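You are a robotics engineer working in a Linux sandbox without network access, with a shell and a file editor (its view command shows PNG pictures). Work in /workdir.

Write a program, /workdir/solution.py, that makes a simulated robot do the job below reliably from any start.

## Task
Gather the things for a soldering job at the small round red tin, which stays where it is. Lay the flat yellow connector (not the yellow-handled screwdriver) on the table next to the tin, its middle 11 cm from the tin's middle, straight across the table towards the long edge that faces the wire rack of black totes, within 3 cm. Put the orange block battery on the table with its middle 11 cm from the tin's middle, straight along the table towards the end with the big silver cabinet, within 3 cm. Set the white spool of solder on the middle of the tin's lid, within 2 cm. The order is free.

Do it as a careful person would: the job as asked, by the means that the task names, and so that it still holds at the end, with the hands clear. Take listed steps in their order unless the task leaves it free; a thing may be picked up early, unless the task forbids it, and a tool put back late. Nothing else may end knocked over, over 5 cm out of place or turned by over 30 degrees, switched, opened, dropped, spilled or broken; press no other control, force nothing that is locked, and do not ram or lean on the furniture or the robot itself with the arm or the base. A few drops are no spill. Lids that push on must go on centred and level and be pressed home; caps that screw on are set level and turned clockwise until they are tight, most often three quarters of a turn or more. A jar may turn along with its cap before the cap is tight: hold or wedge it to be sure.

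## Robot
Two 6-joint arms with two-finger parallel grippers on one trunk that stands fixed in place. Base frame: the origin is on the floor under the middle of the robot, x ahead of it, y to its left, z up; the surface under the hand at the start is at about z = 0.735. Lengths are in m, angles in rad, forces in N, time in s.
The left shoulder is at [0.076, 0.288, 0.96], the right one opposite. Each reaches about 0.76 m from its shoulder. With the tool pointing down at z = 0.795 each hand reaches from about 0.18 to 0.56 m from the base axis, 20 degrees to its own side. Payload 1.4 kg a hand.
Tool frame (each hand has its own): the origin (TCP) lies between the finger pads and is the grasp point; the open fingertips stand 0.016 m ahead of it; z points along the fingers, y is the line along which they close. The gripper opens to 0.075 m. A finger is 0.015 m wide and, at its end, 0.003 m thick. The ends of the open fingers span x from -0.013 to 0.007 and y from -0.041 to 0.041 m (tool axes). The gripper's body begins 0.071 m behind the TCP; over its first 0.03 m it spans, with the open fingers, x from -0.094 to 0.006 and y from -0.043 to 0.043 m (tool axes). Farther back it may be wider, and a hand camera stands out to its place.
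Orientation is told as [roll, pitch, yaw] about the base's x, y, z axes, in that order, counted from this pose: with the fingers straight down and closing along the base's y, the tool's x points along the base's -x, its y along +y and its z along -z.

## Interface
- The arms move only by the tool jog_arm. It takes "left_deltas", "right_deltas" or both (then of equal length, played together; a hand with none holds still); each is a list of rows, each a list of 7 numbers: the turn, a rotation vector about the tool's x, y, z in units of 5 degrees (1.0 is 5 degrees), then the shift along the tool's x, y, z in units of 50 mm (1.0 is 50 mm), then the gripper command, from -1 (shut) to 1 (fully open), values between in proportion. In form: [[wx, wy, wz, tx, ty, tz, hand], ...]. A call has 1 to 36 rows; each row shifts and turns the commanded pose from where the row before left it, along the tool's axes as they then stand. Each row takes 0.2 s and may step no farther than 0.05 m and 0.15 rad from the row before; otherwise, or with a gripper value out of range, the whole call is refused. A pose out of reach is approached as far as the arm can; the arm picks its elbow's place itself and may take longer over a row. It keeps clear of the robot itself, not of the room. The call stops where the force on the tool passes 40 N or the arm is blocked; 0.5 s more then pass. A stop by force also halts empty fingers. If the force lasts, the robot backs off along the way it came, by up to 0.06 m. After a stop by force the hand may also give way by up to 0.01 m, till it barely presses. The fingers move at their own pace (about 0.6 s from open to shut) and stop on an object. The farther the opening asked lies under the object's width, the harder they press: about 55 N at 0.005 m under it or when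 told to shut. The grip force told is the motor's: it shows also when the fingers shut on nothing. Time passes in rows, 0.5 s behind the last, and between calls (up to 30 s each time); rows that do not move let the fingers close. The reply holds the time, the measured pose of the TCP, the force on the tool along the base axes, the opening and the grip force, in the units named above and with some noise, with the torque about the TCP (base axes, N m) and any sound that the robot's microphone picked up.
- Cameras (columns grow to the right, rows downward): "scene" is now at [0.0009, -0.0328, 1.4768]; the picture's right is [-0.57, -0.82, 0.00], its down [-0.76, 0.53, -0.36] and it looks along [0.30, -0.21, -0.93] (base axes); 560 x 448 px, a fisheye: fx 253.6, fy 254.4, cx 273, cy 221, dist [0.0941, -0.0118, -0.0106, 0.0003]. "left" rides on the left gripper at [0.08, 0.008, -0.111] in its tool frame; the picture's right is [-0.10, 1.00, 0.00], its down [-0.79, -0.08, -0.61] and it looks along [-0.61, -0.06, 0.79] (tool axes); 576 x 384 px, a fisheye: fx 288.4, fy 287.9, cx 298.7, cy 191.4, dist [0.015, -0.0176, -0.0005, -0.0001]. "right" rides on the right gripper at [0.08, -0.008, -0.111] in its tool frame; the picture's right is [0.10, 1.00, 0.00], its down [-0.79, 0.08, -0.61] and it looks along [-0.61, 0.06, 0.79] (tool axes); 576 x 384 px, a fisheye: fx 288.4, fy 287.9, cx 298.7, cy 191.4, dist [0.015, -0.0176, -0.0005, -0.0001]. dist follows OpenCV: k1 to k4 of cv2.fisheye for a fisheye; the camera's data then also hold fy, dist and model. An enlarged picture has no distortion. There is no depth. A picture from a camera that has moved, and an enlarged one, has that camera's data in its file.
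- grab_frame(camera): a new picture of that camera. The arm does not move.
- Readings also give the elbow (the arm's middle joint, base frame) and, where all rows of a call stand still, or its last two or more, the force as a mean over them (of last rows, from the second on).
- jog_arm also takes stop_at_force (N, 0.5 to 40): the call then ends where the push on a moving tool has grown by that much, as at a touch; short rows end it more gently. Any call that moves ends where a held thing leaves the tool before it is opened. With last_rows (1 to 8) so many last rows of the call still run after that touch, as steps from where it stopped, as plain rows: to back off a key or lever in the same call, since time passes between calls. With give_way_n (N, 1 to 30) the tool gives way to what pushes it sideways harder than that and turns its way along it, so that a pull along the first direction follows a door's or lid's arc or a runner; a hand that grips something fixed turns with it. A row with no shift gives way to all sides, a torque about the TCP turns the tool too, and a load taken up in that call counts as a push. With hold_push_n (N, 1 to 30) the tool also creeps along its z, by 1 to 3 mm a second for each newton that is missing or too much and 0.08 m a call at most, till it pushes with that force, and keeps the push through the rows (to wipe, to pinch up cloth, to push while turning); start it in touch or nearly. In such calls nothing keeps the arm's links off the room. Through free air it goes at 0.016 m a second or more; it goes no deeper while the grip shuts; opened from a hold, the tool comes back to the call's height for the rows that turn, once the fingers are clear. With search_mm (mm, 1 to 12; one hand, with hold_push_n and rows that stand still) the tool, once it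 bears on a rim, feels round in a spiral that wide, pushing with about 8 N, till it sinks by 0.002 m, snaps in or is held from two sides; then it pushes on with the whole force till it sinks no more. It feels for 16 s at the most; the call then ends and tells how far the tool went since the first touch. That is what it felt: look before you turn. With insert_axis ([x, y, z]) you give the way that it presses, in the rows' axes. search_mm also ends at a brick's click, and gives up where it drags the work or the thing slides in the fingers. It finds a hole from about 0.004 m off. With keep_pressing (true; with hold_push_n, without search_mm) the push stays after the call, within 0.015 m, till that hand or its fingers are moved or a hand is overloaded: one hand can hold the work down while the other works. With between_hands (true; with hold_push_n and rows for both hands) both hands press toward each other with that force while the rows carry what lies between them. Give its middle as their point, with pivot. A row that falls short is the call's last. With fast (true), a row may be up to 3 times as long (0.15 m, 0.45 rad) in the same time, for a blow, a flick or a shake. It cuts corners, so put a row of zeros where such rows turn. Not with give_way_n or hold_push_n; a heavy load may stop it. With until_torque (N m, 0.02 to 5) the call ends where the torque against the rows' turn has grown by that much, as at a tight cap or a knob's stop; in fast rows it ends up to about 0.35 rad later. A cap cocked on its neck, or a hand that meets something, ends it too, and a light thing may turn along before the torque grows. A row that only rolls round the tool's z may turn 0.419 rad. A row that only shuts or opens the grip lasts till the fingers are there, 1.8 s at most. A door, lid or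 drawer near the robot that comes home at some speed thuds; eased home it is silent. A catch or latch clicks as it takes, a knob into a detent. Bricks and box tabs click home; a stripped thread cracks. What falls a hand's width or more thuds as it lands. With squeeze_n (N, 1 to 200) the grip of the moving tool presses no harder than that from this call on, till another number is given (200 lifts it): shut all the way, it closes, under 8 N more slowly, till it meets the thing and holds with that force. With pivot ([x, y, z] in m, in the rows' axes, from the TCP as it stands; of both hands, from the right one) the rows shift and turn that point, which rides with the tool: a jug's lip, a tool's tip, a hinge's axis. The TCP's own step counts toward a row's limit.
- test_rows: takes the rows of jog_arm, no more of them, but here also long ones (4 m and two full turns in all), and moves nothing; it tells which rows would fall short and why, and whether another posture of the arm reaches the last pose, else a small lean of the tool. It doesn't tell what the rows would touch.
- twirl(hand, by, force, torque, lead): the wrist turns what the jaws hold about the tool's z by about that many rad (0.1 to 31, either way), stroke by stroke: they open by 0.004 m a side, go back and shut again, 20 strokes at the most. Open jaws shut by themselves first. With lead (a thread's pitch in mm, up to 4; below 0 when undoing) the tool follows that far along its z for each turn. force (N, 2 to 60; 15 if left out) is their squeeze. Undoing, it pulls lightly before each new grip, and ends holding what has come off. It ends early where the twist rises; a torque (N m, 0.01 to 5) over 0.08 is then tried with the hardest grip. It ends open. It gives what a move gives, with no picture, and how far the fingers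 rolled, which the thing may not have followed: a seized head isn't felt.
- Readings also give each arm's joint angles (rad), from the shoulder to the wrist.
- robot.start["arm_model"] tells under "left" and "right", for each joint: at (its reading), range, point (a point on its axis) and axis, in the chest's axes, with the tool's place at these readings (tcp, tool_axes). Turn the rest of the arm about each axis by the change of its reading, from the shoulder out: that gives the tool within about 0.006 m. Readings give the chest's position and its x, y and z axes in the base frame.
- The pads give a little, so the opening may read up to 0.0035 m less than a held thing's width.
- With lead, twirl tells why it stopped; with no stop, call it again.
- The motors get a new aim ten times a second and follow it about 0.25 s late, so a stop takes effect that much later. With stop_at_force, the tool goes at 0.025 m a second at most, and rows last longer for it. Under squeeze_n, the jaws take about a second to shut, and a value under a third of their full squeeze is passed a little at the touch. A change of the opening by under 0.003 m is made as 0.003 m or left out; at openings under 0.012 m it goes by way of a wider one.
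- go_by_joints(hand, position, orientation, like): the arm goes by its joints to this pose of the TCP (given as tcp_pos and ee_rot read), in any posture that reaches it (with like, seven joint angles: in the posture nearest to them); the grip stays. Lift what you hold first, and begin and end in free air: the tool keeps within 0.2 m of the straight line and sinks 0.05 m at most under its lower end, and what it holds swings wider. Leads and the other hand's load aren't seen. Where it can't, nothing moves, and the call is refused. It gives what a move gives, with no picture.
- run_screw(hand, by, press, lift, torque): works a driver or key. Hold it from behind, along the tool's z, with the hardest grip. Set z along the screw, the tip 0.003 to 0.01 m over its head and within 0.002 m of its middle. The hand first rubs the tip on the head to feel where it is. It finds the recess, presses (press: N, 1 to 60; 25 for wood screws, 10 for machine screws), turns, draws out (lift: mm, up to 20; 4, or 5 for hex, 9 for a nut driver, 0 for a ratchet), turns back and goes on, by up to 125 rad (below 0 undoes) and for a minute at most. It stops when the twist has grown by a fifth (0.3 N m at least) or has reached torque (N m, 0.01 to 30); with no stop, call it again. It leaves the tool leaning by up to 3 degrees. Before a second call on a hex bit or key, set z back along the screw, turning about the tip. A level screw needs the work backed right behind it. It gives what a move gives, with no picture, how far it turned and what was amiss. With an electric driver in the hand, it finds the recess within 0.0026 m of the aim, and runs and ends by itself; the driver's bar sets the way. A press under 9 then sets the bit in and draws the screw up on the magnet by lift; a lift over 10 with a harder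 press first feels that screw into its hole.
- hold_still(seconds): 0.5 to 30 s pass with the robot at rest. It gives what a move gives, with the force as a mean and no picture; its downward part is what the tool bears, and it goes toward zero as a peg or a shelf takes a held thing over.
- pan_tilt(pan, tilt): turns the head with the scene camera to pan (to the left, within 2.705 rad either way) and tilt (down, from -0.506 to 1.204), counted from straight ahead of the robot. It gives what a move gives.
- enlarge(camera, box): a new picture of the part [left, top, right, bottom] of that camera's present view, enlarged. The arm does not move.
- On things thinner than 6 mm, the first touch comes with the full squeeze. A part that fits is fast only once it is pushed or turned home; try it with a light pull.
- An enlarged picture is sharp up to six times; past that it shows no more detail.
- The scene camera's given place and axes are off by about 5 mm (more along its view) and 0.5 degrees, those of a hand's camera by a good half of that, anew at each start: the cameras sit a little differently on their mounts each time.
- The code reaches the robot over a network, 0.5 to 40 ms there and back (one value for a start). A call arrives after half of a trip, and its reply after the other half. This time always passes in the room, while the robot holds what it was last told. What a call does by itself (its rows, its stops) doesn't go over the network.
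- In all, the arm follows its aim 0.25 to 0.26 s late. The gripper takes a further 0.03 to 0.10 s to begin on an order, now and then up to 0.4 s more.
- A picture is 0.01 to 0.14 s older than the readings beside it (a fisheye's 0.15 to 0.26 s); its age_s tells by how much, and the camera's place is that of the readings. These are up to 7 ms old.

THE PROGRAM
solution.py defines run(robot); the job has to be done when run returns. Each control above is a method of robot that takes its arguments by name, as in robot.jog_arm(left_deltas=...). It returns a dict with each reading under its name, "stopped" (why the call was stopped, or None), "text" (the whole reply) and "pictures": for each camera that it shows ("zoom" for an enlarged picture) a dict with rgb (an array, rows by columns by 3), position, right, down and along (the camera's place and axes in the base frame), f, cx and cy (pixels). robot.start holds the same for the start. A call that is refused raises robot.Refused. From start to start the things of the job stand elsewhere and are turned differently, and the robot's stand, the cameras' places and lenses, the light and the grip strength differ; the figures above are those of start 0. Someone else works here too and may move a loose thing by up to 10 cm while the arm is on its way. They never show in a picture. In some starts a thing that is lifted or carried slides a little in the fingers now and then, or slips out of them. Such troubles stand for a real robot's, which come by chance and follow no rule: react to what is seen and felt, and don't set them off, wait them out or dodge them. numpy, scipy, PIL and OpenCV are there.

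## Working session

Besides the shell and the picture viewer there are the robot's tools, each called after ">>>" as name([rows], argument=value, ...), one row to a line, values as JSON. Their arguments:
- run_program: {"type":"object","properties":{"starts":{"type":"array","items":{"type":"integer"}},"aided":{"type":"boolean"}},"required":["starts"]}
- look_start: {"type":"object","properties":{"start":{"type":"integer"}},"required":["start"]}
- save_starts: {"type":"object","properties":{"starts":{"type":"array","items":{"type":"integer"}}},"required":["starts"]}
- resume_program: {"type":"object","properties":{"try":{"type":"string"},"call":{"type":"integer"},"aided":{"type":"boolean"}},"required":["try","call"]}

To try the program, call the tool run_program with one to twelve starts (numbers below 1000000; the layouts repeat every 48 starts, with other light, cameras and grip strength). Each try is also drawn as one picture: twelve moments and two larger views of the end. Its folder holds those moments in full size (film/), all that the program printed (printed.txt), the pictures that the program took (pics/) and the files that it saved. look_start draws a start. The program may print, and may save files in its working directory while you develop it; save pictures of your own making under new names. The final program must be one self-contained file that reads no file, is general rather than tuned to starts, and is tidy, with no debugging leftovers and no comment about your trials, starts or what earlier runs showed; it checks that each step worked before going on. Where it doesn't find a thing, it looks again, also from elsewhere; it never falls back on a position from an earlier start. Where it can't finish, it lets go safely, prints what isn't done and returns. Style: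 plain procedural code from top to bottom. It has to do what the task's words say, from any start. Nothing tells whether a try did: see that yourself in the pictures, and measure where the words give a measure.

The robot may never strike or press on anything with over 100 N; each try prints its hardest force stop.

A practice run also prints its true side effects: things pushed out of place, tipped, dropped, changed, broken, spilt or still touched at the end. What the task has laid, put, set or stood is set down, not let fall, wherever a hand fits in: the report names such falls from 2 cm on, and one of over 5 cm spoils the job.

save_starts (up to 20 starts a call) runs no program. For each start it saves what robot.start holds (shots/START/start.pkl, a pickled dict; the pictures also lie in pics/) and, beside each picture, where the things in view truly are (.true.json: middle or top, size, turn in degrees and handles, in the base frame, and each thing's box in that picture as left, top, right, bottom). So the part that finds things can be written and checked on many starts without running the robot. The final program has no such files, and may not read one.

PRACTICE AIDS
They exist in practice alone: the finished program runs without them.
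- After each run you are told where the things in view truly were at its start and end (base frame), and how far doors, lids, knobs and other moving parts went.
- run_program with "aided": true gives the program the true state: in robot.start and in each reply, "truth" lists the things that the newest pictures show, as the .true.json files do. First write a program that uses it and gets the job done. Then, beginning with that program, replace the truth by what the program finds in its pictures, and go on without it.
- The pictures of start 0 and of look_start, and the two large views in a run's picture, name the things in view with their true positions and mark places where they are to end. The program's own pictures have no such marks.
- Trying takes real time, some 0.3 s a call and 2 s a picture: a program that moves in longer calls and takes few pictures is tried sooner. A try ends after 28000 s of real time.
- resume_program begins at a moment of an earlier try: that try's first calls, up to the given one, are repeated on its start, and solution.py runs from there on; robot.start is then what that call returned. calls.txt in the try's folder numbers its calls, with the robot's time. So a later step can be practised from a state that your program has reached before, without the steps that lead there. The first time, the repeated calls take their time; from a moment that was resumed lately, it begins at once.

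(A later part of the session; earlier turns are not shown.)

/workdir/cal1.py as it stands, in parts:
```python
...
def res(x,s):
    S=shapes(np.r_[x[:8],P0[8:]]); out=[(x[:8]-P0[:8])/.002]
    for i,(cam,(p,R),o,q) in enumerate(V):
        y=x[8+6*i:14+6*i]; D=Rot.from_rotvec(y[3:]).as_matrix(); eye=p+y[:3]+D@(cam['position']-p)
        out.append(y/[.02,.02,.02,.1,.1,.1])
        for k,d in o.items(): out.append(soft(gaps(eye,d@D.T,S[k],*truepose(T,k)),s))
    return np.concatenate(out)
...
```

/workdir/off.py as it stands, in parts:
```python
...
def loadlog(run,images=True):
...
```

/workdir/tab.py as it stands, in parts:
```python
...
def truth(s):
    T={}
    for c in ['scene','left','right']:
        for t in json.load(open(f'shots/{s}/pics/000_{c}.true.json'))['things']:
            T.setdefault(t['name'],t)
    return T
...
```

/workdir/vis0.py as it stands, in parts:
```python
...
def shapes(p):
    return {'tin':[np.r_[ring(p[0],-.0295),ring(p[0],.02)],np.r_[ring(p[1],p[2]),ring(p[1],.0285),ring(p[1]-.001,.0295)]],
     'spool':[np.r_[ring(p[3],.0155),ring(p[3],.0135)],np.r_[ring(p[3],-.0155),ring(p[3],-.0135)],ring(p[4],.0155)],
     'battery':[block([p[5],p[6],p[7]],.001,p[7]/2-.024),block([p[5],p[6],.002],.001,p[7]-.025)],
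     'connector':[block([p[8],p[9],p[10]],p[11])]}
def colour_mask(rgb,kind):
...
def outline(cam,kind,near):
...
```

View /workdir/pics/m9.png

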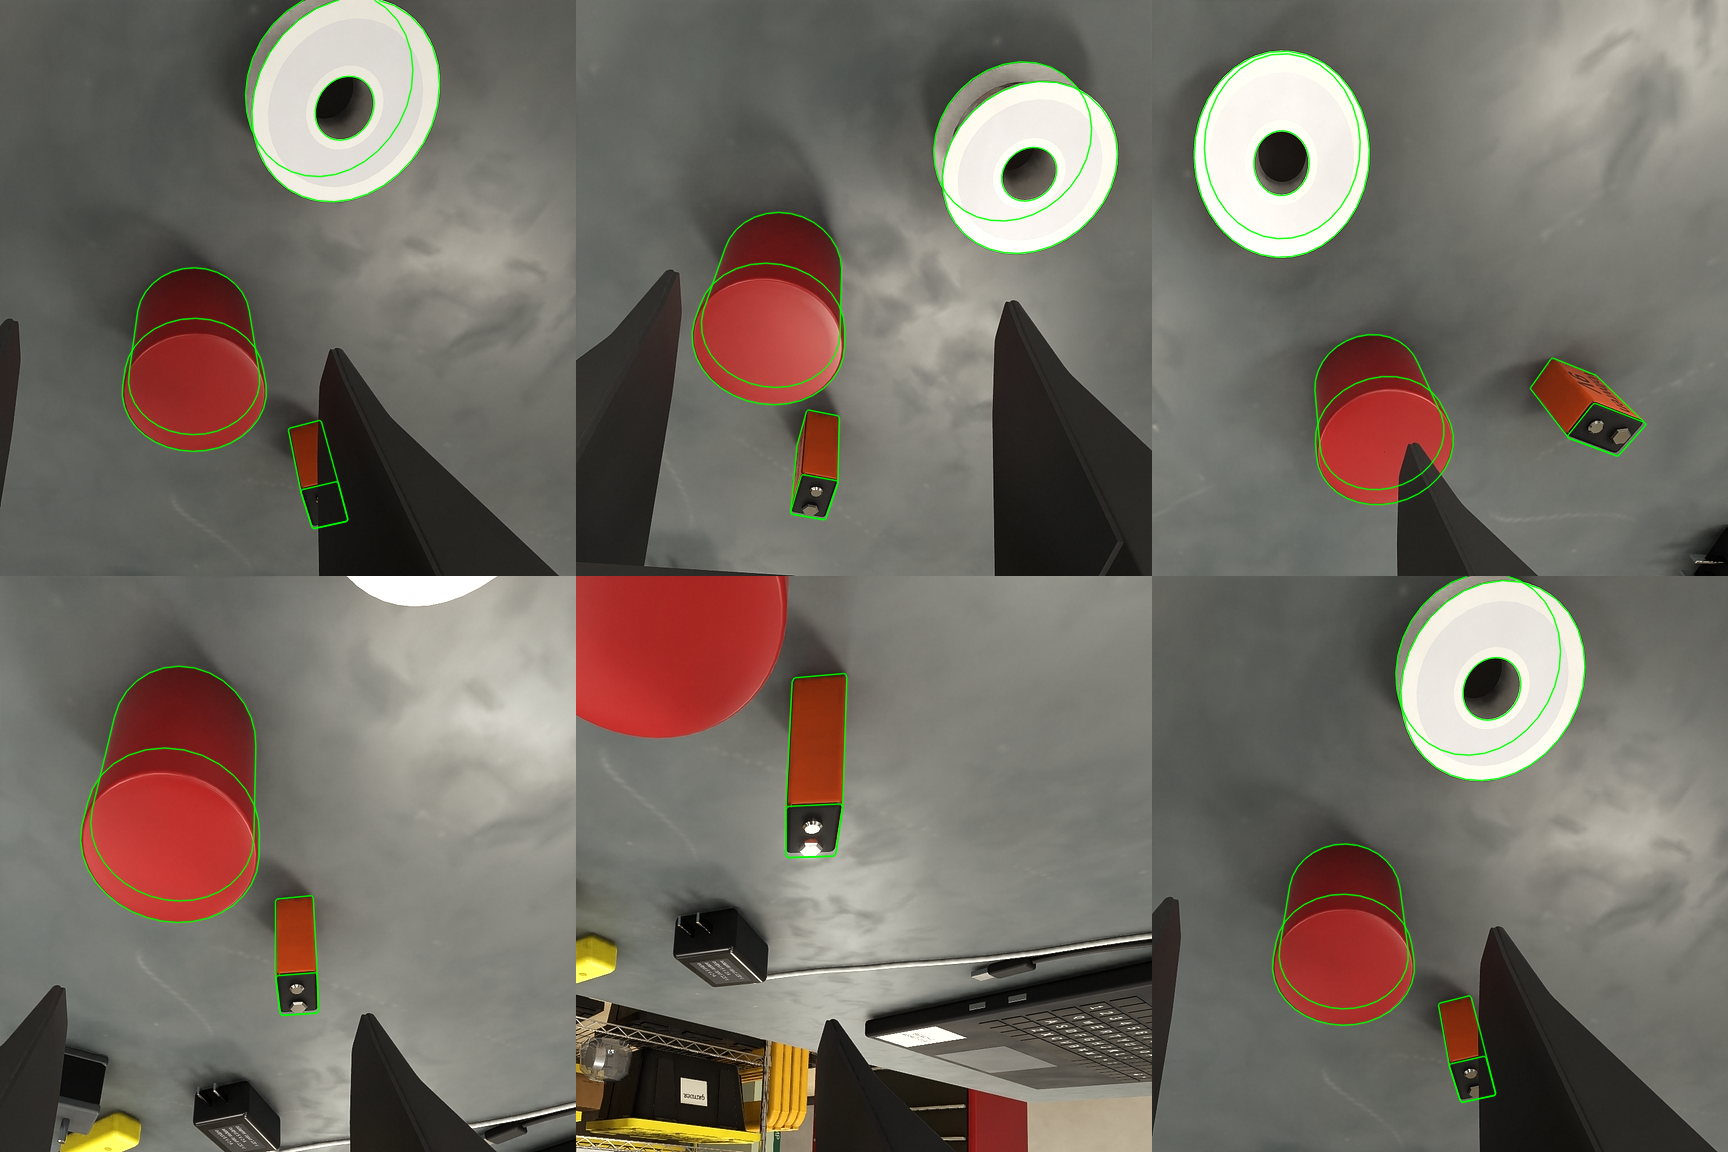

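```bash
mkdir -p /workdir/src; cd /workdir; cat > src/a_head.py <<'E'
"""Gather a connector, a battery and a spool of solder at the red tin.

The head camera finds the things, the table's edge, the rack and the height of
the clutter. Each thing is then moved by the grip that keeps the most room
round the hand; the hand's camera corrects the arm's readings on the way, and
the head camera checks the result. Lengths are in m and angles in rad.
"""
import re
from itertools import product
from types import SimpleNamespace

import cv2
import numpy as np
from scipy import ndimage
from scipy.spatial.transform import Rotation

TABLE = 0.735
BESIDE_TIN = 0.11
UP = np.array([0.0, 0.0, 1.0])
DEGREE = np.pi / 180


# ---------------------------------------------------------------- geometry

def turned(axis, angle):
    """Rotation matrices about a base axis, for one angle or an array of them."""
    angle = np.asarray(angle, float)
    vectors = angle.reshape(-1, 1) * np.eye(3)["xyz".index(axis)]
    return Rotation.from_rotvec(vectors).as_matrix().reshape(angle.shape + (3, 3))


def matrix(vector):
    return Rotation.from_rotvec(vector).as_matrix()


def vector(rotation):
    return Rotation.from_matrix(rotation).as_rotvec()


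def level(angle):
    """Level unit vectors at these bearings."""
    return np.stack([np.cos(angle), np.sin(angle), 0 * np.asarray(angle)], -1)


def wrapped(angle):
    return (angle + np.pi) % (2 * np.pi) - np.pi


def apart(a, b):
    """Level distance between two points."""
    return float(np.hypot(a[0] - b[0], a[1] - b[1]))


def corners(size):
    return np.array(list(product((-0.5, 0.5), repeat=3))) * size


def ring(radius, height):
    return radius * level(np.arange(32) * np.pi / 16) + height * UP


def block(size, rounding, height=0.0):
    """Points on a box with rounded edges."""
    ways = np.array(list(product((0, 1), repeat=3))[1:], float)
    ways /= np.linalg.norm(ways, axis=1, keepdims=True)
    eighth = np.array(size) / 2 - rounding + rounding * ways
    return (corners(2)[:, None] * eighth).reshape(-1, 3) + height * UP


def box_distance(points, middle, axes, size):
    beyond = np.abs((points - middle) @ axes) - np.asarray(size) / 2
    return np.linalg.norm(np.maximum(beyond, 0), axis=-1) + np.minimum(beyond.max(-1), 0)


# -------------------------------------------------------------- the things

SIZE = {"tin": np.array([0.054, 0.054, 0.059]),
        "spool": np.array([0.058, 0.058, 0.031]),
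        "battery": np.array([0.026, 0.017, 0.048]),
        "connector": np.array([0.076, 0.026, 0.022])}
ROUND = ("tin", "spool")

# Convex parts whose rims bound the colour of each thing in a picture.
PARTS = {"tin": [np.r_[ring(0.025, -0.0295), ring(0.025, 0.02)],
                 np.r_[ring(0.0268, 0.018), ring(0.0268, 0.0285), ring(0.026, 0.0295)]],
         "spool": [np.r_[ring(0.029, 0.0155), ring(0.029, 0.0135)],
                   np.r_[ring(0.029, -0.0155), ring(0.029, -0.0135)],
                   ring(0.0092, 0.0155)],
         "battery": [block((0.0258, 0.0168, 0.046), 0.001, -0.001),
                     block((0.0258, 0.0168, 0.002), 0.001, 0.021)],
         "connector": [block(SIZE["connector"], 0.003)]}

# The ways each thing can rest; the first is the proper one.
RESTS = {"tin": [np.eye(3)],
         "spool": [np.eye(3), turned("y", np.pi / 2)],
         "battery": [np.eye(3), turned("y", np.pi / 2), turned("y", np.pi / 2) @ turned("z", np.pi / 2)],
         "connector": [np.eye(3)]}


def new_thing(kind, middle, axes):
    return SimpleNamespace(kind=kind, middle=np.array(middle, float), axes=axes)


def extent(thing, way):
    """The thing's size along a direction."""
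    own = way @ thing.axes
    if thing.kind in ROUND:
        return SIZE[thing.kind][0] * np.hypot(own[0], own[1]) + SIZE[thing.kind][2] * abs(own[2])
    return np.abs(own) @ SIZE[thing.kind]


def upright(thing):
    return abs(thing.axes[2, 2]) > 0.9


def surface(thing):
    return np.concatenate(PARTS[thing.kind]) @ thing.axes.T + thing.middle


def thing_distance(points, thing):
    if thing.kind not in ROUND:
        return box_distance(points, thing.middle, thing.axes, SIZE[thing.kind])
    own = (points - thing.middle) @ thing.axes
    flat = np.stack([np.hypot(own[..., 0], own[..., 1]), 0 * own[..., 1], own[..., 2]], -1)
    return box_distance(flat, 0, np.eye(3), SIZE[thing.kind])


# ------------------------------------------------------------------ the arms

SIDE = {"left": 1.0, "right": -1.0}
SHOULDER = {hand: np.array([0.06, 0.3 * side, 0.96]) for hand, side in SIDE.items()}
SHOULDER_OFFSET, UPPER_ARM, WRIST_LINK = 0.02, 0.264, 0.074
FOREARM, FOREARM_BEND = np.hypot(0.245, 0.06), np.arctan2(0.06, 0.245)
WRIST_TO_TCP = np.array([0.044, 0.0, 0.1663])
FINGERS_DOWN = np.diag([-1.0, 1.0, -1.0])
PARKED = np.array([0.0, -0.6, 0.0, 1.95, 0.0, np.pi / 2, 0.0])
WIDEST = 0.075

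# The plate that carries the arms, and the shoulders on it: middle and size.
PLATE = (np.array([0.04, 0.0, 0.878]), np.array([0.22, 0.82, 0.03]))
BODY = [PLATE] + [(place - 0.01 * UP, np.array([0.1, 0.1, 0.11])) for place in SHOULDER.values()]


def joints_for(hand, position, axes):
    """Joint angles for TCP poses, and how much reach each leaves to spare."""
    side = SIDE[hand]
    across, along = axes[..., 0], axes[..., 2]
    wrist = position - axes @ WRIST_TO_TCP - SHOULDER[hand]
    bearing = np.arctan2(wrist[..., 1], wrist[..., 0])
    outward = level(bearing)
    pitch = np.arctan2(-along[..., 2], (along * outward).sum(-1))
    swing = np.arcsin(np.clip((along * np.cross(UP, outward)).sum(-1), -1, 1))
    out = np.hypot(wrist[..., 0], wrist[..., 1]) - SHOULDER_OFFSET - WRIST_LINK * np.cos(pitch)
    up = wrist[..., 2] + WRIST_LINK * np.sin(pitch)
    span = np.hypot(out, up)
    elbow = np.arccos(np.clip((span ** 2 - UPPER_ARM ** 2 - FOREARM ** 2) / (2 * UPPER_ARM * FOREARM), -1, 1))
    lean = np.arctan2(out, up) - np.arctan2(FOREARM * np.sin(elbow), UPPER_ARM + FOREARM * np.cos(elbow))
    unrolled = -np.sin(pitch)[..., None] * outward - np.cos(pitch)[..., None] * UP
    roll = np.arctan2((np.cross(unrolled, across) * along).sum(-1), (unrolled * across).sum(-1))
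    wrist_pitch = pitch - lean - elbow - FOREARM_BEND + np.pi / 2
    joints = [-side * bearing, lean, 0 * lean, elbow + FOREARM_BEND, wrist_pitch, np.pi / 2 + side * swing, -side * roll]
    return np.stack(joints, -1), UPPER_ARM + FOREARM - span


def pose_for(hand, joints):
    """TCP poses for joint angles, and points along the arm from the shoulder to the wrist."""
    side = SIDE[hand]
    outward = level(-side * joints[..., 0])

    def dipped(angle):
        return np.cos(angle)[..., None] * outward - np.sin(angle)[..., None] * UP

    forearm_pitch = joints[..., 1] + joints[..., 3] - np.pi / 2
    pitch = forearm_pitch + joints[..., 4]
    shoulder = SHOULDER[hand] + SHOULDER_OFFSET * outward
    elbow = shoulder + UPPER_ARM * dipped(joints[..., 1] - np.pi / 2)
    forearm_end = elbow + FOREARM * dipped(forearm_pitch - FOREARM_BEND)
    wrist = forearm_end + WRIST_LINK * dipped(pitch)
    swing, roll = side * (joints[..., 5:6] - np.pi / 2), -side * joints[..., 6:7]
    along = np.cos(swing) * dipped(pitch) + np.sin(swing) * np.cross(UP, outward)
    unrolled = dipped(pitch + np.pi / 2)
    across = np.cos(roll) * unrolled + np.sin(roll) * np.cross(along, unrolled)
    axes = np.stack([across, np.cross(along, across), along], -1)
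    links = [shoulder + part * (elbow - shoulder) for part in (0.4, 0.7, 1.0)]
    links += [elbow + part * (forearm_end - elbow) for part in (0.25, 0.5, 0.75, 1.0)]
    links += [wrist, wrist - 0.05 * unrolled]
    return wrist + axes @ WRIST_TO_TCP, axes, np.stack(links, -2)


def tool_axes(heading, tilt, bank=0.0):
    """Fingers tilted from straight down toward a heading, their closing line banked."""
    return turned("z", heading) @ turned("x", bank) @ turned("y", -np.asarray(tilt)) @ FINGERS_DOWN


def heading_of(axes):
    return np.arctan2(-axes[..., 0, 1], axes[..., 1, 1])


def finger_points(opening, side):
    """Points on one finger, in the tool frame."""
    # From the tip back: z, the x of the slanted edge, and the thickness.
    sections = [(0.016, -0.005, 0.003), (0.004, -0.014, 0.006), (-0.01, -0.024, 0.01),
                (-0.025, -0.035, 0.015), (-0.04, -0.047, 0.02), (-0.056, -0.062, 0.027), (-0.066, -0.09, 0.031)]
    return np.array([[x, side * (opening / 2 + y), z] for z, back, thick in sections
                     for x in (0.005, back) for y in (0.0, thick)])


def hand_points(hand):
    """Points on the gripper's body and on its camera, in the tool frame."""
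    lens = np.array([0.08, 0.008 * SIDE[hand], -0.111])
    look = turned("y", -0.657)
    cube = np.array(list(product((-0.012, 0, 0.012), (-0.013, 0, 0.013), (-0.027, -0.003)))) @ look.T + lens
    stalk = [[x, lens[1] * x / lens[0] + y, -0.114] for x in (0.015, 0.035, 0.055, 0.07) for y in (-0.005, 0.005)]
    rail = list(product(np.linspace(-0.094, 0.006, 6), np.linspace(-0.045, 0.045, 5), [-0.071]))
    behind = list(product((-0.094, -0.044, 0.006), (-0.045, 0, 0.045), [-0.1]))
    return np.r_[cube, stalk, rail, behind]
E
cat > src/b_vision.py <<'E'


# ------------------------------------------------------------------ pictures

def to_pixels(camera, points):
    offset = np.asarray(points, float) - camera["position"]
    x, y, z = offset @ camera["right"], offset @ camera["down"], offset @ camera["along"]
    if camera.get("model") == "fisheye":
        radius = np.hypot(x, y) + 1e-12
        angle = np.minimum(np.arctan2(radius, z), 1.5)
        scale = angle * np.polyval([*camera["dist"][::-1], 1], angle ** 2) / radius
    else:
        scale = 1 / np.maximum(z, 1e-3)
    return np.stack([camera["cx"] + camera["f"] * x * scale,
                     camera["cy"] + camera.get("fy", camera["f"]) * y * scale], -1)


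def to_rays(camera, pixels):
    pixels = np.asarray(pixels, float)
    x = (pixels[..., 0] - camera["cx"]) / camera["f"]
    y = (pixels[..., 1] - camera["cy"]) / camera.get("fy", camera["f"])
    z = np.ones_like(x)
    if camera.get("model") == "fisheye":
        radius = angle = np.hypot(x, y) + 1e-12
        for _ in range(10):
            angle = radius / np.polyval([*camera["dist"][::-1], 1], angle ** 2)
        x, y, z = x * np.sin(angle) / radius, y * np.sin(angle) / radius, np.cos(angle)
    rays = np.stack([x, y, z], -1) @ np.array([camera["right"], camera["down"], camera["along"]])
    return rays / np.linalg.norm(rays, axis=-1, keepdims=True)


def at_height(eye, rays, height):
    """Where rays from the eye come down to a height."""
    return eye + rays * (height - eye[2]) / np.minimum(rays[..., 2:], -1e-3)


def in_view(camera, points, border=2):
    pixels = to_pixels(camera, points)
    ahead = (points - camera["position"]) @ camera["along"]
    inside = (pixels >= border) & (pixels < np.array(camera["rgb"].shape[1::-1]) - border - 1)
    return inside.all(-1) & (ahead > 0.42 * np.linalg.norm(points - camera["position"], axis=-1))


def silhouette(camera, parts, grow=0):
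    """Mask of the pixels that these convex parts cover."""
    mask = np.zeros(camera["rgb"].shape[:2], np.uint8)
    for points in parts:
        ahead = points[(points - camera["position"]) @ camera["along"] > 0.01]
        if len(ahead) > 2:
            cv2.fillConvexPoly(mask, cv2.convexHull(to_pixels(camera, ahead).round().astype(np.int32)), 1)
    return cv2.dilate(mask, np.ones((2 * grow + 1,) * 2, np.uint8)) > 0


def behind_plate(eye, points):
    """Whether the robot's plate hides these points from the eye."""
    middle, size = PLATE
    crossing = at_height(eye, points - eye, middle[2] + size[2] / 2)
    return (np.abs(crossing - middle)[..., :2] < size[:2] / 2 + 0.008).all(-1) & (eye[2] > middle[2])


def hue_strength_value(rgb):
    hsv = cv2.cvtColor(cv2.GaussianBlur(rgb.astype(np.float32) / 255, (0, 0), 0.7), cv2.COLOR_RGB2HSV)
    return (hsv[..., 0] + 180) % 360 - 180, hsv[..., 1], hsv[..., 2]


def colour_masks(rgb, kind):
    """Masks of the thing's colour; white is tried at several levels, since the table shines."""
    hue, strength, value = hue_strength_value(rgb)
    if kind == "tin":
        return [(hue > -16) & (hue < 6.5) & (strength > 0.38) & (value > 0.1)]
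    if kind == "battery":
        return [(hue >= 6.5) & (hue < 26) & (strength > 0.48) & (value > 0.1)]
    if kind == "connector":
        return [(hue > 43) & (hue < 75) & (strength > 0.38) & (value > 0.25)]
    grey = strength < 0.22
    white = np.percentile(value * grey, 99.5)
    return [grey & (value > part * white) for part in (0.7, 0.8, 0.9)]


def patches(mask, least):
    """The connected patches of a mask that have at least so many pixels, as masks."""
    count, labels, stats, _ = cv2.connectedComponentsWithStats(mask.astype(np.uint8))
    return [labels == i for i in range(1, count) if stats[i, cv2.CC_STAT_AREA] >= least]


def middle_pixel(patch):
    return np.argwhere(patch).mean(0)[::-1]


def rim_pixels(patch, holes, hidden):
    """Pixels along a patch's rim, without those where something else cuts it off."""
    rims = cv2.findContours(patch.astype(np.uint8), cv2.RETR_LIST if holes else cv2.RETR_EXTERNAL,
                            cv2.CHAIN_APPROX_NONE)[0]
    pixels = np.concatenate(rims)[:, 0]
    inner = ((pixels > 1) & (pixels < np.array(patch.shape[::-1]) - 2)).all(1)
    pixels = pixels[inner & ~hidden[pixels[:, 1], pixels[:, 0]]]
    pixels = pixels[::max(1, len(pixels) // 100)]
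    soft = cv2.GaussianBlur(patch.astype(np.float32), (0, 0), 1.5)
    inward = np.stack([cv2.Sobel(soft, -1, 1, 0), cv2.Sobel(soft, -1, 0, 1)], -1)[pixels[:, 1], pixels[:, 0]]
    return pixels - 0.5 * inward / (np.linalg.norm(inward, axis=1, keepdims=True) + 1e-9)


def outlines(camera, kind, near, within, hidden):
    """Patches of the thing's colour and of about its size near a place, with their rims as rays."""
    distance = np.linalg.norm(near - camera["position"])
    pixel = distance * ((near - camera["position"]) @ camera["along"] / distance) ** 1.5 / camera["f"]
    size = np.sort(SIZE[kind])
    found = []
    for mask in colour_masks(camera["rgb"], kind):
        mask = cv2.morphologyEx(mask.astype(np.uint8), cv2.MORPH_OPEN, np.ones((3, 3), np.uint8))
        for patch in patches(mask, 0.2 * size[0] * size[1] / pixel ** 2):
            ray = to_rays(camera, middle_pixel(patch))
            rim = rim_pixels(patch, kind == "spool", hidden)
            close = np.linalg.norm(camera["position"] + distance * ray - near) < within
            if close and len(rim) > 20 and patch.sum() * pixel ** 2 < 3 * size[1] * size[2]:
                found.append(SimpleNamespace(camera=camera, patch=patch, hidden=hidden, ray=ray,
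                                             rim=to_rays(camera, rim)))
    return found


# --------------------------------------------------- fitting shapes to rims

def rim_gaps(eye, rim, thing):
    """For each part of the thing, how far outside its outline each ray passes."""
    ahead = thing.middle - eye
    distance = np.linalg.norm(ahead)
    across = np.cross(ahead, [0.31, 0.83, 0.46])
    view = np.stack([across, np.cross(ahead, across), ahead], 1)
    view /= np.linalg.norm(view, axis=0)
    seen = rim @ view
    seen = distance * seen[:, :2] / seen[:, 2:]
    gaps = []
    for part in PARTS[thing.kind]:
        points = (part @ thing.axes.T + ahead) @ view
        points = distance * points[:, :2] / np.maximum(points[:, 2:], 1e-3)
        hull = points[cv2.convexHull((1000 * points).astype(np.float32), returnPoints=False)[:, 0]]
        normals = (np.roll(hull, -1, 0) - hull)[:, ::-1] * [1, -1]
        normals /= np.linalg.norm(normals, axis=1, keepdims=True) + 1e-12
        gaps.append((seen @ normals.T - (hull * normals).sum(1)).max(1))
    return np.array(gaps)


def best_fit(gaps_for, spread, start=None, scales=(0.008, 0.003, 0.001, 0.0005)):
    """The values, expected within their spread of zero, that lay the outlines on the rims.

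    gaps_for(values) gives a list of rim_gaps. Rays that fit no outline count less and less.
    """
    spread = np.array(spread, float)
    values = np.zeros(len(spread)) if start is None else np.array(start, float)
    for scale in np.repeat(scales, 4):
        parts = [np.abs(gaps).argmin(0) for gaps in gaps_for(values)]

        def misses(trial):
            return np.concatenate([gaps[part, np.arange(len(part))] for gaps, part in zip(gaps_for(trial), parts)])

        miss = misses(values)
        slopes = np.array([misses(values + step) - miss for step in 1e-4 * np.eye(len(values))]) / 1e-4
        weighted = slopes * 0.3 * scale ** 2 / (scale ** 2 + 0.5 * miss ** 2) ** 2
        values = values - np.linalg.solve(weighted @ slopes.T + np.diag(spread ** -2),
                                          weighted @ miss + values / spread ** 2)
    return values


def match(outline, eye, turn, thing):
    """From 0 to 1: how well a thing explains an outline whose camera is put at eye and turned."""
    fitting = (np.abs(rim_gaps(eye, outline.rim @ turn.T, thing)).min(0) < 0.0012).mean()
    parts = [(part @ thing.axes.T + thing.middle - eye) @ turn + outline.camera["position"]
             for part in PARTS[thing.kind]]
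    whole = silhouette(outline.camera, parts[:2])
    if thing.kind == "spool":
        nearest = min(parts[:2], key=lambda part: np.linalg.norm(part.mean(0) - outline.camera["position"]))
        expected = silhouette(outline.camera, [nearest]) & ~silhouette(outline.camera, parts[2:])
    elif thing.kind == "battery" and (eye - thing.middle) @ thing.axes[:, 2] > SIZE["battery"][2] / 2:
        expected = whole & ~silhouette(outline.camera, parts[1:])
    else:
        expected = whole
    expected &= ~outline.hidden
    filled = cv2.morphologyEx(outline.patch.astype(np.uint8), cv2.MORPH_CLOSE, np.ones((7, 7), np.uint8)) > 0
    covered = (filled & expected).sum() / max(expected.sum(), 1)
    return fitting * covered * (outline.patch & whole).sum() / outline.patch.sum()


def shifted(thing, values):
    """The thing slid along the table by two values and turned by the third."""
    return new_thing(thing.kind, thing.middle + [values[0], values[1], 0], turned("z", values[2]) @ thing.axes)


def resting_fit(outline, kind, ground):
    """The thing at rest on a level ground that best explains an outline, and how well it does."""
    eye = outline.camera["position"]
    best = (0.0, None)
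    for rest in RESTS[kind]:
        thing = new_thing(kind, [0, 0, 0], rest)
        thing.middle = at_height(eye, outline.ray, ground + extent(thing, UP) / 2)
        count = 1 if kind in ROUND and upright(thing) else 4 if upright(thing) else 8
        for angle in np.arange(count) * np.pi / 4:
            first = shifted(thing, [0, 0, angle])
            values = best_fit(lambda trial: [rim_gaps(eye, outline.rim, shifted(first, trial))], [0.03, 0.03, 1])
            fitted = shifted(first, values)
            score = match(outline, eye, np.eye(3), fitted) - (0 if upright(thing) else 0.05)
            if score > best[0]:
                best = (score, fitted)
        if best[0] > 0.9:
            break
    return best
E
cat > dev.py <<'E'
import glob
def load():
    g={}
    for f in sorted(glob.glob('/workdir/src/[a-y]_*.py')): exec(compile(open(f).read(),f,'exec'),g)
    return g
E
cat > t1.py <<'E'
import dev,time; from off import loadlog,mont; from tab import truth
globals().update(dev.load())
np.set_printoptions(precision=1,suppress=True)
NAME={'tin':'flux tin lid','spool':'solder spool','battery':'block battery','connector':'thermocouple connector'}
for s in [21,30,36,14]:
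    L=loadlog(f'runs/008_start{s}'); T=truth(s)
    for n,k,r in L:
        for t in r.get('truth',[]): T.setdefault(t['name'],t)
    for i,cam in enumerate([r['pictures']['zoom'] for n,k,r in L if n=='enlarge']):
        o=f'{s} {i} '
        for kind,name in list(NAME.items())+[('connector','screwdriver')]:
            if name not in T: continue
            c=np.array(T[name]['centre'])
            if not in_view(cam,c,25): continue
            t0=time.time()
            R=[resting_fit(ol,kind,TABLE) for ol in outlines(cam,kind,c,.08,np.zeros(cam['rgb'].shape[:2],bool))]
            if not R: o+=f'| {name[-6:]} none ';continue
            sc,th=max(R,key=lambda r:r[0])
            if th is None: o+=f'| {name[-6:]} zero ';continue
            o+=f"| {name[-6:]} {sc:.2f} {(th.middle-c)[:2]*1000} {(np.degrees(np.arctan2(th.axes[1,0],th.axes[0,0]))-T[name]['yaw']+45)%90-45 if kind not in ROUND else 0:.0f} {'' if upright(th) else 'LYING'} {time.time()-t0:.1f}s"
        print(o)
E
python3 t1.py
```

```text
21 0 | attery 0.91 [-1.3  2.6] -1  0.1s| nector 0.84 [-3.7  3.4] -0  0.1s
21 1 | in lid 0.95 [-1.5  2.9] 0  0.0s|  spool 0.91 [-1.9  2.1] 0  0.2s| attery 0.64 [0.6 3.1] -2  0.3s| nector 0.62 [-5.4  3.5] -1  0.1s
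21 2 | attery 0.96 [-1.3  0. ] -2  0.1s| nector 0.84 [-3.5  1.5] 0  0.1s
21 3 | in lid 0.96 [-1.7  0. ] 0  0.0s|  spool 0.94 [-1.9 -1.1] 0  0.2s| attery 0.66 [-2.  -0.6] -2  0.3s| nector 0.54 [-5.   0.7] -1  0.1s
21 4 | attery 0.94 [ 1. -3.] -1  0.1s| nector 0.83 [-0.8 -1.7] -0  0.1s
21 5 | in lid 0.95 [ 0.3 -2.7] 0  0.0s|  spool 0.95 [ 0.  -3.7] 0  0.2s| attery 0.58 [ 0.9 -2.8] -2  0.3s
30 0 | in lid 0.98 [4.1 4.4] 0  0.0s| nector 0.84 [3.4 4.6] -0  0.0s
30 1 | in lid 0.95 [4.4 4.7] 0  0.0s|  spool 0.95 [4.6 4.2] 0  0.2s| attery 0.28 [11.8 11.6] 42  0.3s| nector 0.73 [3.  5.1] -1  0.0s
30 2 | nector 0.82 [-0.9  5.8] 0  0.0s
30 3 | in lid 0.95 [-0.1  5.9] 0  0.0s|  spool 0.96 [0.3 5.3] 0  0.2s| attery 0.20 [-1.2  7.3] -5  0.2s| nector 0.58 [-1.7  6.7] -1  0.0s
30 4 | in lid 0.61 [2.3 8.2] 0  0.0s| nector 0.78 [-5.1  4.2] -0  0.0s
30 5 | in lid 0.95 [-4.3  3.9] 0  0.0s|  spool 0.93 [-3.8  3.4] 0  0.2s| attery none | nector 0.48 [-6.   4.2] -2  0.0s
36 0 | in lid 0.97 [-4.2  5.8] 0  0.0s| nector 0.79 [2.1 4.7] -0  0.0s
36 1 | in lid 0.92 [-3.7  5.9] 0  0.0s|  spool 0.60 [11.5  8. ] 0 LYING 0.5s| attery 0.61 [-1.8  6.8] -9  0.3s| nector 0.48 [2.4 5.6] -1  0.0s| driver 0.23 [-64.1 -15. ] -4  0.0s
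36 2 | nector 0.81 [-2.5  1.8] -0  0.0s
36 3 | in lid 0.90 [-9.8  3.7] 0  0.0s|  spool 0.77 [-10.4   3.5] 0  0.5s| attery 0.76 [-8.3  4.7] -3  0.3s| nector 0.49 [-3.3  1.6] 0  0.1s| driver 0.37 [-72.3 -21.2] -0  0.1s
36 4 | attery 0.93 [-10.2  -0. ] 1  0.1s| nector 0.77 [-2.5 -3.2] 0  0.0s
36 5 | in lid 0.85 [-11.7  -1. ] 0  0.0s|  spool 0.71 [-12.8  -1.2] 0  0.5s| attery 0.70 [-9.5  0. ] 4  0.3s| nector 0.56 [-3.8 -3.1] 1  0.0s
14 0 | in lid 0.95 [-3.5 -0.3] 0  0.0s| nector 0.72 [-11.3  -1.7] -1  0.0s
14 1 | in lid 0.87 [-2.9 -0.5] 0  0.0s|  spool 0.86 [-3.4  2.9] 0  0.5s| attery 0.72 [ 0.  -1.2] -1  0.3s| nector 0.57 [-8.8 -1.6] -2  0.0s| driver 0.25 [59.6 28.6] 7  0.0s
14 2 | nector 0.65 [-13.9  -1.5] -1  0.1s
14 3 | in lid 0.88 [-7.2  0.8] 0  0.0s|  spool 0.91 [-6.8  4.2] 0  0.4s| attery 0.69 [-4. -1.] 5  0.3s| nector 0.42 [-14.5  -0.4] -2  0.0s| driver 0.24 [31.1 22.1] -8  0.0s
14 4 | in lid 0.67 [-3.5 -3.1] 0  0.0s| nector 0.68 [-17.5  -3.4] -0  0.0s
14 5 | in lid 0.89 [-9.4 -1.2] 0  0.0s|  spool 0.90 [-8.4  1.8] 0  0.4s| attery 0.60 [-6.2 -3.3] 5  0.3s| nector 0.43 [-18.4  -1.7] -3  0.0s| driver 0.22 [28.8 19.9] -11  0.0s
```

```bash
cd /workdir && ls && cat src/a_head.py
```

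```text
cal1.py
camerr.py
col.py
dev.py
explib.py
farplan.py
grid.py
kin.py
off.py
pics
runs
shots
solution.py
src
st1.py
start0
t1.py
tab.py
vis0.py
"""Gather a connector, a battery and a spool of solder at the red tin.

The head camera finds the things, the table's edge, the rack and the height of
the clutter. Each thing is then moved by the grip that keeps the most room
round the hand; the hand's camera corrects the arm's readings on the way, and
the head camera checks the result. Lengths are in m and angles in rad.
"""
import re
from itertools import product
from types import SimpleNamespace

import cv2
import numpy as np
from scipy import ndimage
from scipy.spatial.transform import Rotation

TABLE = 0.735
BESIDE_TIN = 0.11
UP = np.array([0.0, 0.0, 1.0])
DEGREE = np.pi / 180


# ---------------------------------------------------------------- geometry

def turned(axis, angle):
    """Rotation matrices about a base axis, for one angle or an array of them."""
    angle = np.asarray(angle, float)
    vectors = angle.reshape(-1, 1) * np.eye(3)["xyz".index(axis)]
    return Rotation.from_rotvec(vectors).as_matrix().reshape(angle.shape + (3, 3))


def matrix(vector):
    return Rotation.from_rotvec(vector).as_matrix()


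def vector(rotation):
    return Rotation.from_matrix(rotation).as_rotvec()


def level(angle):
    """Level unit vectors at these bearings."""
    return np.stack([np.cos(angle), np.sin(angle), 0 * np.asarray(angle)], -1)


def wrapped(angle):
    return (angle + np.pi) % (2 * np.pi) - np.pi


def apart(a, b):
    """Level distance between two points."""
    return float(np.hypot(a[0] - b[0], a[1] - b[1]))


def corners(size):
    return np.array(list(product((-0.5, 0.5), repeat=3))) * size


def ring(radius, height):
    return radius * level(np.arange(32) * np.pi / 16) + height * UP


def block(size, rounding, height=0.0):
    """Points on a box with rounded edges."""
    ways = np.array(list(product((0, 1), repeat=3))[1:], float)
    ways /= np.linalg.norm(ways, axis=1, keepdims=True)
    eighth = np.array(size) / 2 - rounding + rounding * ways
    return (corners(2)[:, None] * eighth).reshape(-1, 3) + height * UP


def box_distance(points, middle, axes, size):
    beyond = np.abs((points - middle) @ axes) - np.asarray(size) / 2
    return np.linalg.norm(np.maximum(beyond, 0), axis=-1) + np.minimum(beyond.max(-1), 0)


# -------------------------------------------------------------- the things

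SIZE = {"tin": np.array([0.054, 0.054, 0.059]),
        "spool": np.array([0.058, 0.058, 0.031]),
        "battery": np.array([0.026, 0.017, 0.048]),
        "connector": np.array([0.076, 0.026, 0.022])}
ROUND = ("tin", "spool")

# Convex parts whose rims bound the colour of each thing in a picture.
PARTS = {"tin": [np.r_[ring(0.025, -0.0295), ring(0.025, 0.02)],
                 np.r_[ring(0.0268, 0.018), ring(0.0268, 0.0285), ring(0.026, 0.0295)]],
         "spool": [np.r_[ring(0.029, 0.0155), ring(0.029, 0.0135)],
                   np.r_[ring(0.029, -0.0155), ring(0.029, -0.0135)],
                   ring(0.0092, 0.0155)],
         "battery": [block((0.0258, 0.0168, 0.046), 0.001, -0.001),
                     block((0.0258, 0.0168, 0.002), 0.001, 0.021)],
         "connector": [block(SIZE["connector"], 0.003)]}

# The ways each thing can rest; the first is the proper one.
RESTS = {"tin": [np.eye(3)],
         "spool": [np.eye(3), turned("y", np.pi / 2)],
         "battery": [np.eye(3), turned("y", np.pi / 2), turned("y", np.pi / 2) @ turned("z", np.pi / 2)],
         "connector": [np.eye(3)]}


def new_thing(kind, middle, axes):
    return SimpleNamespace(kind=kind, middle=np.array(middle, float), axes=axes)


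def extent(thing, way):
    """The thing's size along a direction."""
    own = way @ thing.axes
    if thing.kind in ROUND:
        return SIZE[thing.kind][0] * np.hypot(own[0], own[1]) + SIZE[thing.kind][2] * abs(own[2])
    return np.abs(own) @ SIZE[thing.kind]


def upright(thing):
    return abs(thing.axes[2, 2]) > 0.9


def surface(thing):
    return np.concatenate(PARTS[thing.kind]) @ thing.axes.T + thing.middle


def thing_distance(points, thing):
    if thing.kind not in ROUND:
        return box_distance(points, thing.middle, thing.axes, SIZE[thing.kind])
    own = (points - thing.middle) @ thing.axes
    flat = np.stack([np.hypot(own[..., 0], own[..., 1]), 0 * own[..., 1], own[..., 2]], -1)
    return box_distance(flat, 0, np.eye(3), SIZE[thing.kind])


# ------------------------------------------------------------------ the arms

SIDE = {"left": 1.0, "right": -1.0}
SHOULDER = {hand: np.array([0.06, 0.3 * side, 0.96]) for hand, side in SIDE.items()}
SHOULDER_OFFSET, UPPER_ARM, WRIST_LINK = 0.02, 0.264, 0.074
FOREARM, FOREARM_BEND = np.hypot(0.245, 0.06), np.arctan2(0.06, 0.245)
WRIST_TO_TCP = np.array([0.044, 0.0, 0.1663])
FINGERS_DOWN = np.diag([-1.0, 1.0, -1.0])
PARKED = np.array([0.0, -0.6, 0.0, 1.95, 0.0, np.pi / 2, 0.0])
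WIDEST = 0.075

# The plate that carries the arms, and the shoulders on it: middle and size.
PLATE = (np.array([0.04, 0.0, 0.878]), np.array([0.22, 0.82, 0.03]))
BODY = [PLATE] + [(place - 0.01 * UP, np.array([0.1, 0.1, 0.11])) for place in SHOULDER.values()]


def joints_for(hand, position, axes):
    """Joint angles for TCP poses, and how much reach each leaves to spare."""
    side = SIDE[hand]
    across, along = axes[..., 0], axes[..., 2]
    wrist = position - axes @ WRIST_TO_TCP - SHOULDER[hand]
    bearing = np.arctan2(wrist[..., 1], wrist[..., 0])
    outward = level(bearing)
    pitch = np.arctan2(-along[..., 2], (along * outward).sum(-1))
    swing = np.arcsin(np.clip((along * np.cross(UP, outward)).sum(-1), -1, 1))
    out = np.hypot(wrist[..., 0], wrist[..., 1]) - SHOULDER_OFFSET - WRIST_LINK * np.cos(pitch)
    up = wrist[..., 2] + WRIST_LINK * np.sin(pitch)
    span = np.hypot(out, up)
    elbow = np.arccos(np.clip((span ** 2 - UPPER_ARM ** 2 - FOREARM ** 2) / (2 * UPPER_ARM * FOREARM), -1, 1))
    lean = np.arctan2(out, up) - np.arctan2(FOREARM * np.sin(elbow), UPPER_ARM + FOREARM * np.cos(elbow))
    unrolled = -np.sin(pitch)[..., None] * outward - np.cos(pitch)[..., None] * UP
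    roll = np.arctan2((np.cross(unrolled, across) * along).sum(-1), (unrolled * across).sum(-1))
    wrist_pitch = pitch - lean - elbow - FOREARM_BEND + np.pi / 2
    joints = [-side * bearing, lean, 0 * lean, elbow + FOREARM_BEND, wrist_pitch, np.pi / 2 + side * swing, -side * roll]
    return np.stack(joints, -1), UPPER_ARM + FOREARM - span


def pose_for(hand, joints):
    """TCP poses for joint angles, and points along the arm from the shoulder to the wrist."""
    side = SIDE[hand]
    outward = level(-side * joints[..., 0])

    def dipped(angle):
        return np.cos(angle)[..., None] * outward - np.sin(angle)[..., None] * UP

    forearm_pitch = joints[..., 1] + joints[..., 3] - np.pi / 2
    pitch = forearm_pitch + joints[..., 4]
    shoulder = SHOULDER[hand] + SHOULDER_OFFSET * outward
    elbow = shoulder + UPPER_ARM * dipped(joints[..., 1] - np.pi / 2)
    forearm_end = elbow + FOREARM * dipped(forearm_pitch - FOREARM_BEND)
    wrist = forearm_end + WRIST_LINK * dipped(pitch)
    swing, roll = side * (joints[..., 5:6] - np.pi / 2), -side * joints[..., 6:7]
    along = np.cos(swing) * dipped(pitch) + np.sin(swing) * np.cross(UP, outward)
    unrolled = dipped(pitch + np.pi / 2)
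    across = np.cos(roll) * unrolled + np.sin(roll) * np.cross(along, unrolled)
    axes = np.stack([across, np.cross(along, across), along], -1)
    links = [shoulder + part * (elbow - shoulder) for part in (0.4, 0.7, 1.0)]
    links += [elbow + part * (forearm_end - elbow) for part in (0.25, 0.5, 0.75, 1.0)]
    links += [wrist, wrist - 0.05 * unrolled]
    return wrist + axes @ WRIST_TO_TCP, axes, np.stack(links, -2)


def tool_axes(heading, tilt, bank=0.0):
    """Fingers tilted from straight down toward a heading, their closing line banked."""
    return turned("z", heading) @ turned("x", bank) @ turned("y", -np.asarray(tilt)) @ FINGERS_DOWN


def heading_of(axes):
    return np.arctan2(-axes[..., 0, 1], axes[..., 1, 1])


def finger_points(opening, side):
    """Points on one finger, in the tool frame."""
    # From the tip back: z, the x of the slanted edge, and the thickness.
    sections = [(0.016, -0.005, 0.003), (0.004, -0.014, 0.006), (-0.01, -0.024, 0.01),
                (-0.025, -0.035, 0.015), (-0.04, -0.047, 0.02), (-0.056, -0.062, 0.027), (-0.066, -0.09, 0.031)]
    return np.array([[x, side * (opening / 2 + y), z] for z, back, thick in sections
                     for x in (0.005, back) for y in (0.0, thick)])


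def hand_points(hand):
    """Points on the gripper's body and on its camera, in the tool frame."""
    lens = np.array([0.08, 0.008 * SIDE[hand], -0.111])
    look = turned("y", -0.657)
    cube = np.array(list(product((-0.012, 0, 0.012), (-0.013, 0, 0.013), (-0.027, -0.003)))) @ look.T + lens
    stalk = [[x, lens[1] * x / lens[0] + y, -0.114] for x in (0.015, 0.035, 0.055, 0.07) for y in (-0.005, 0.005)]
    rail = list(product(np.linspace(-0.094, 0.006, 6), np.linspace(-0.045, 0.045, 5), [-0.071]))
    behind = list(product((-0.094, -0.044, 0.006), (-0.045, 0, 0.045), [-0.1]))
    return np.r_[cube, stalk, rail, behind]
```

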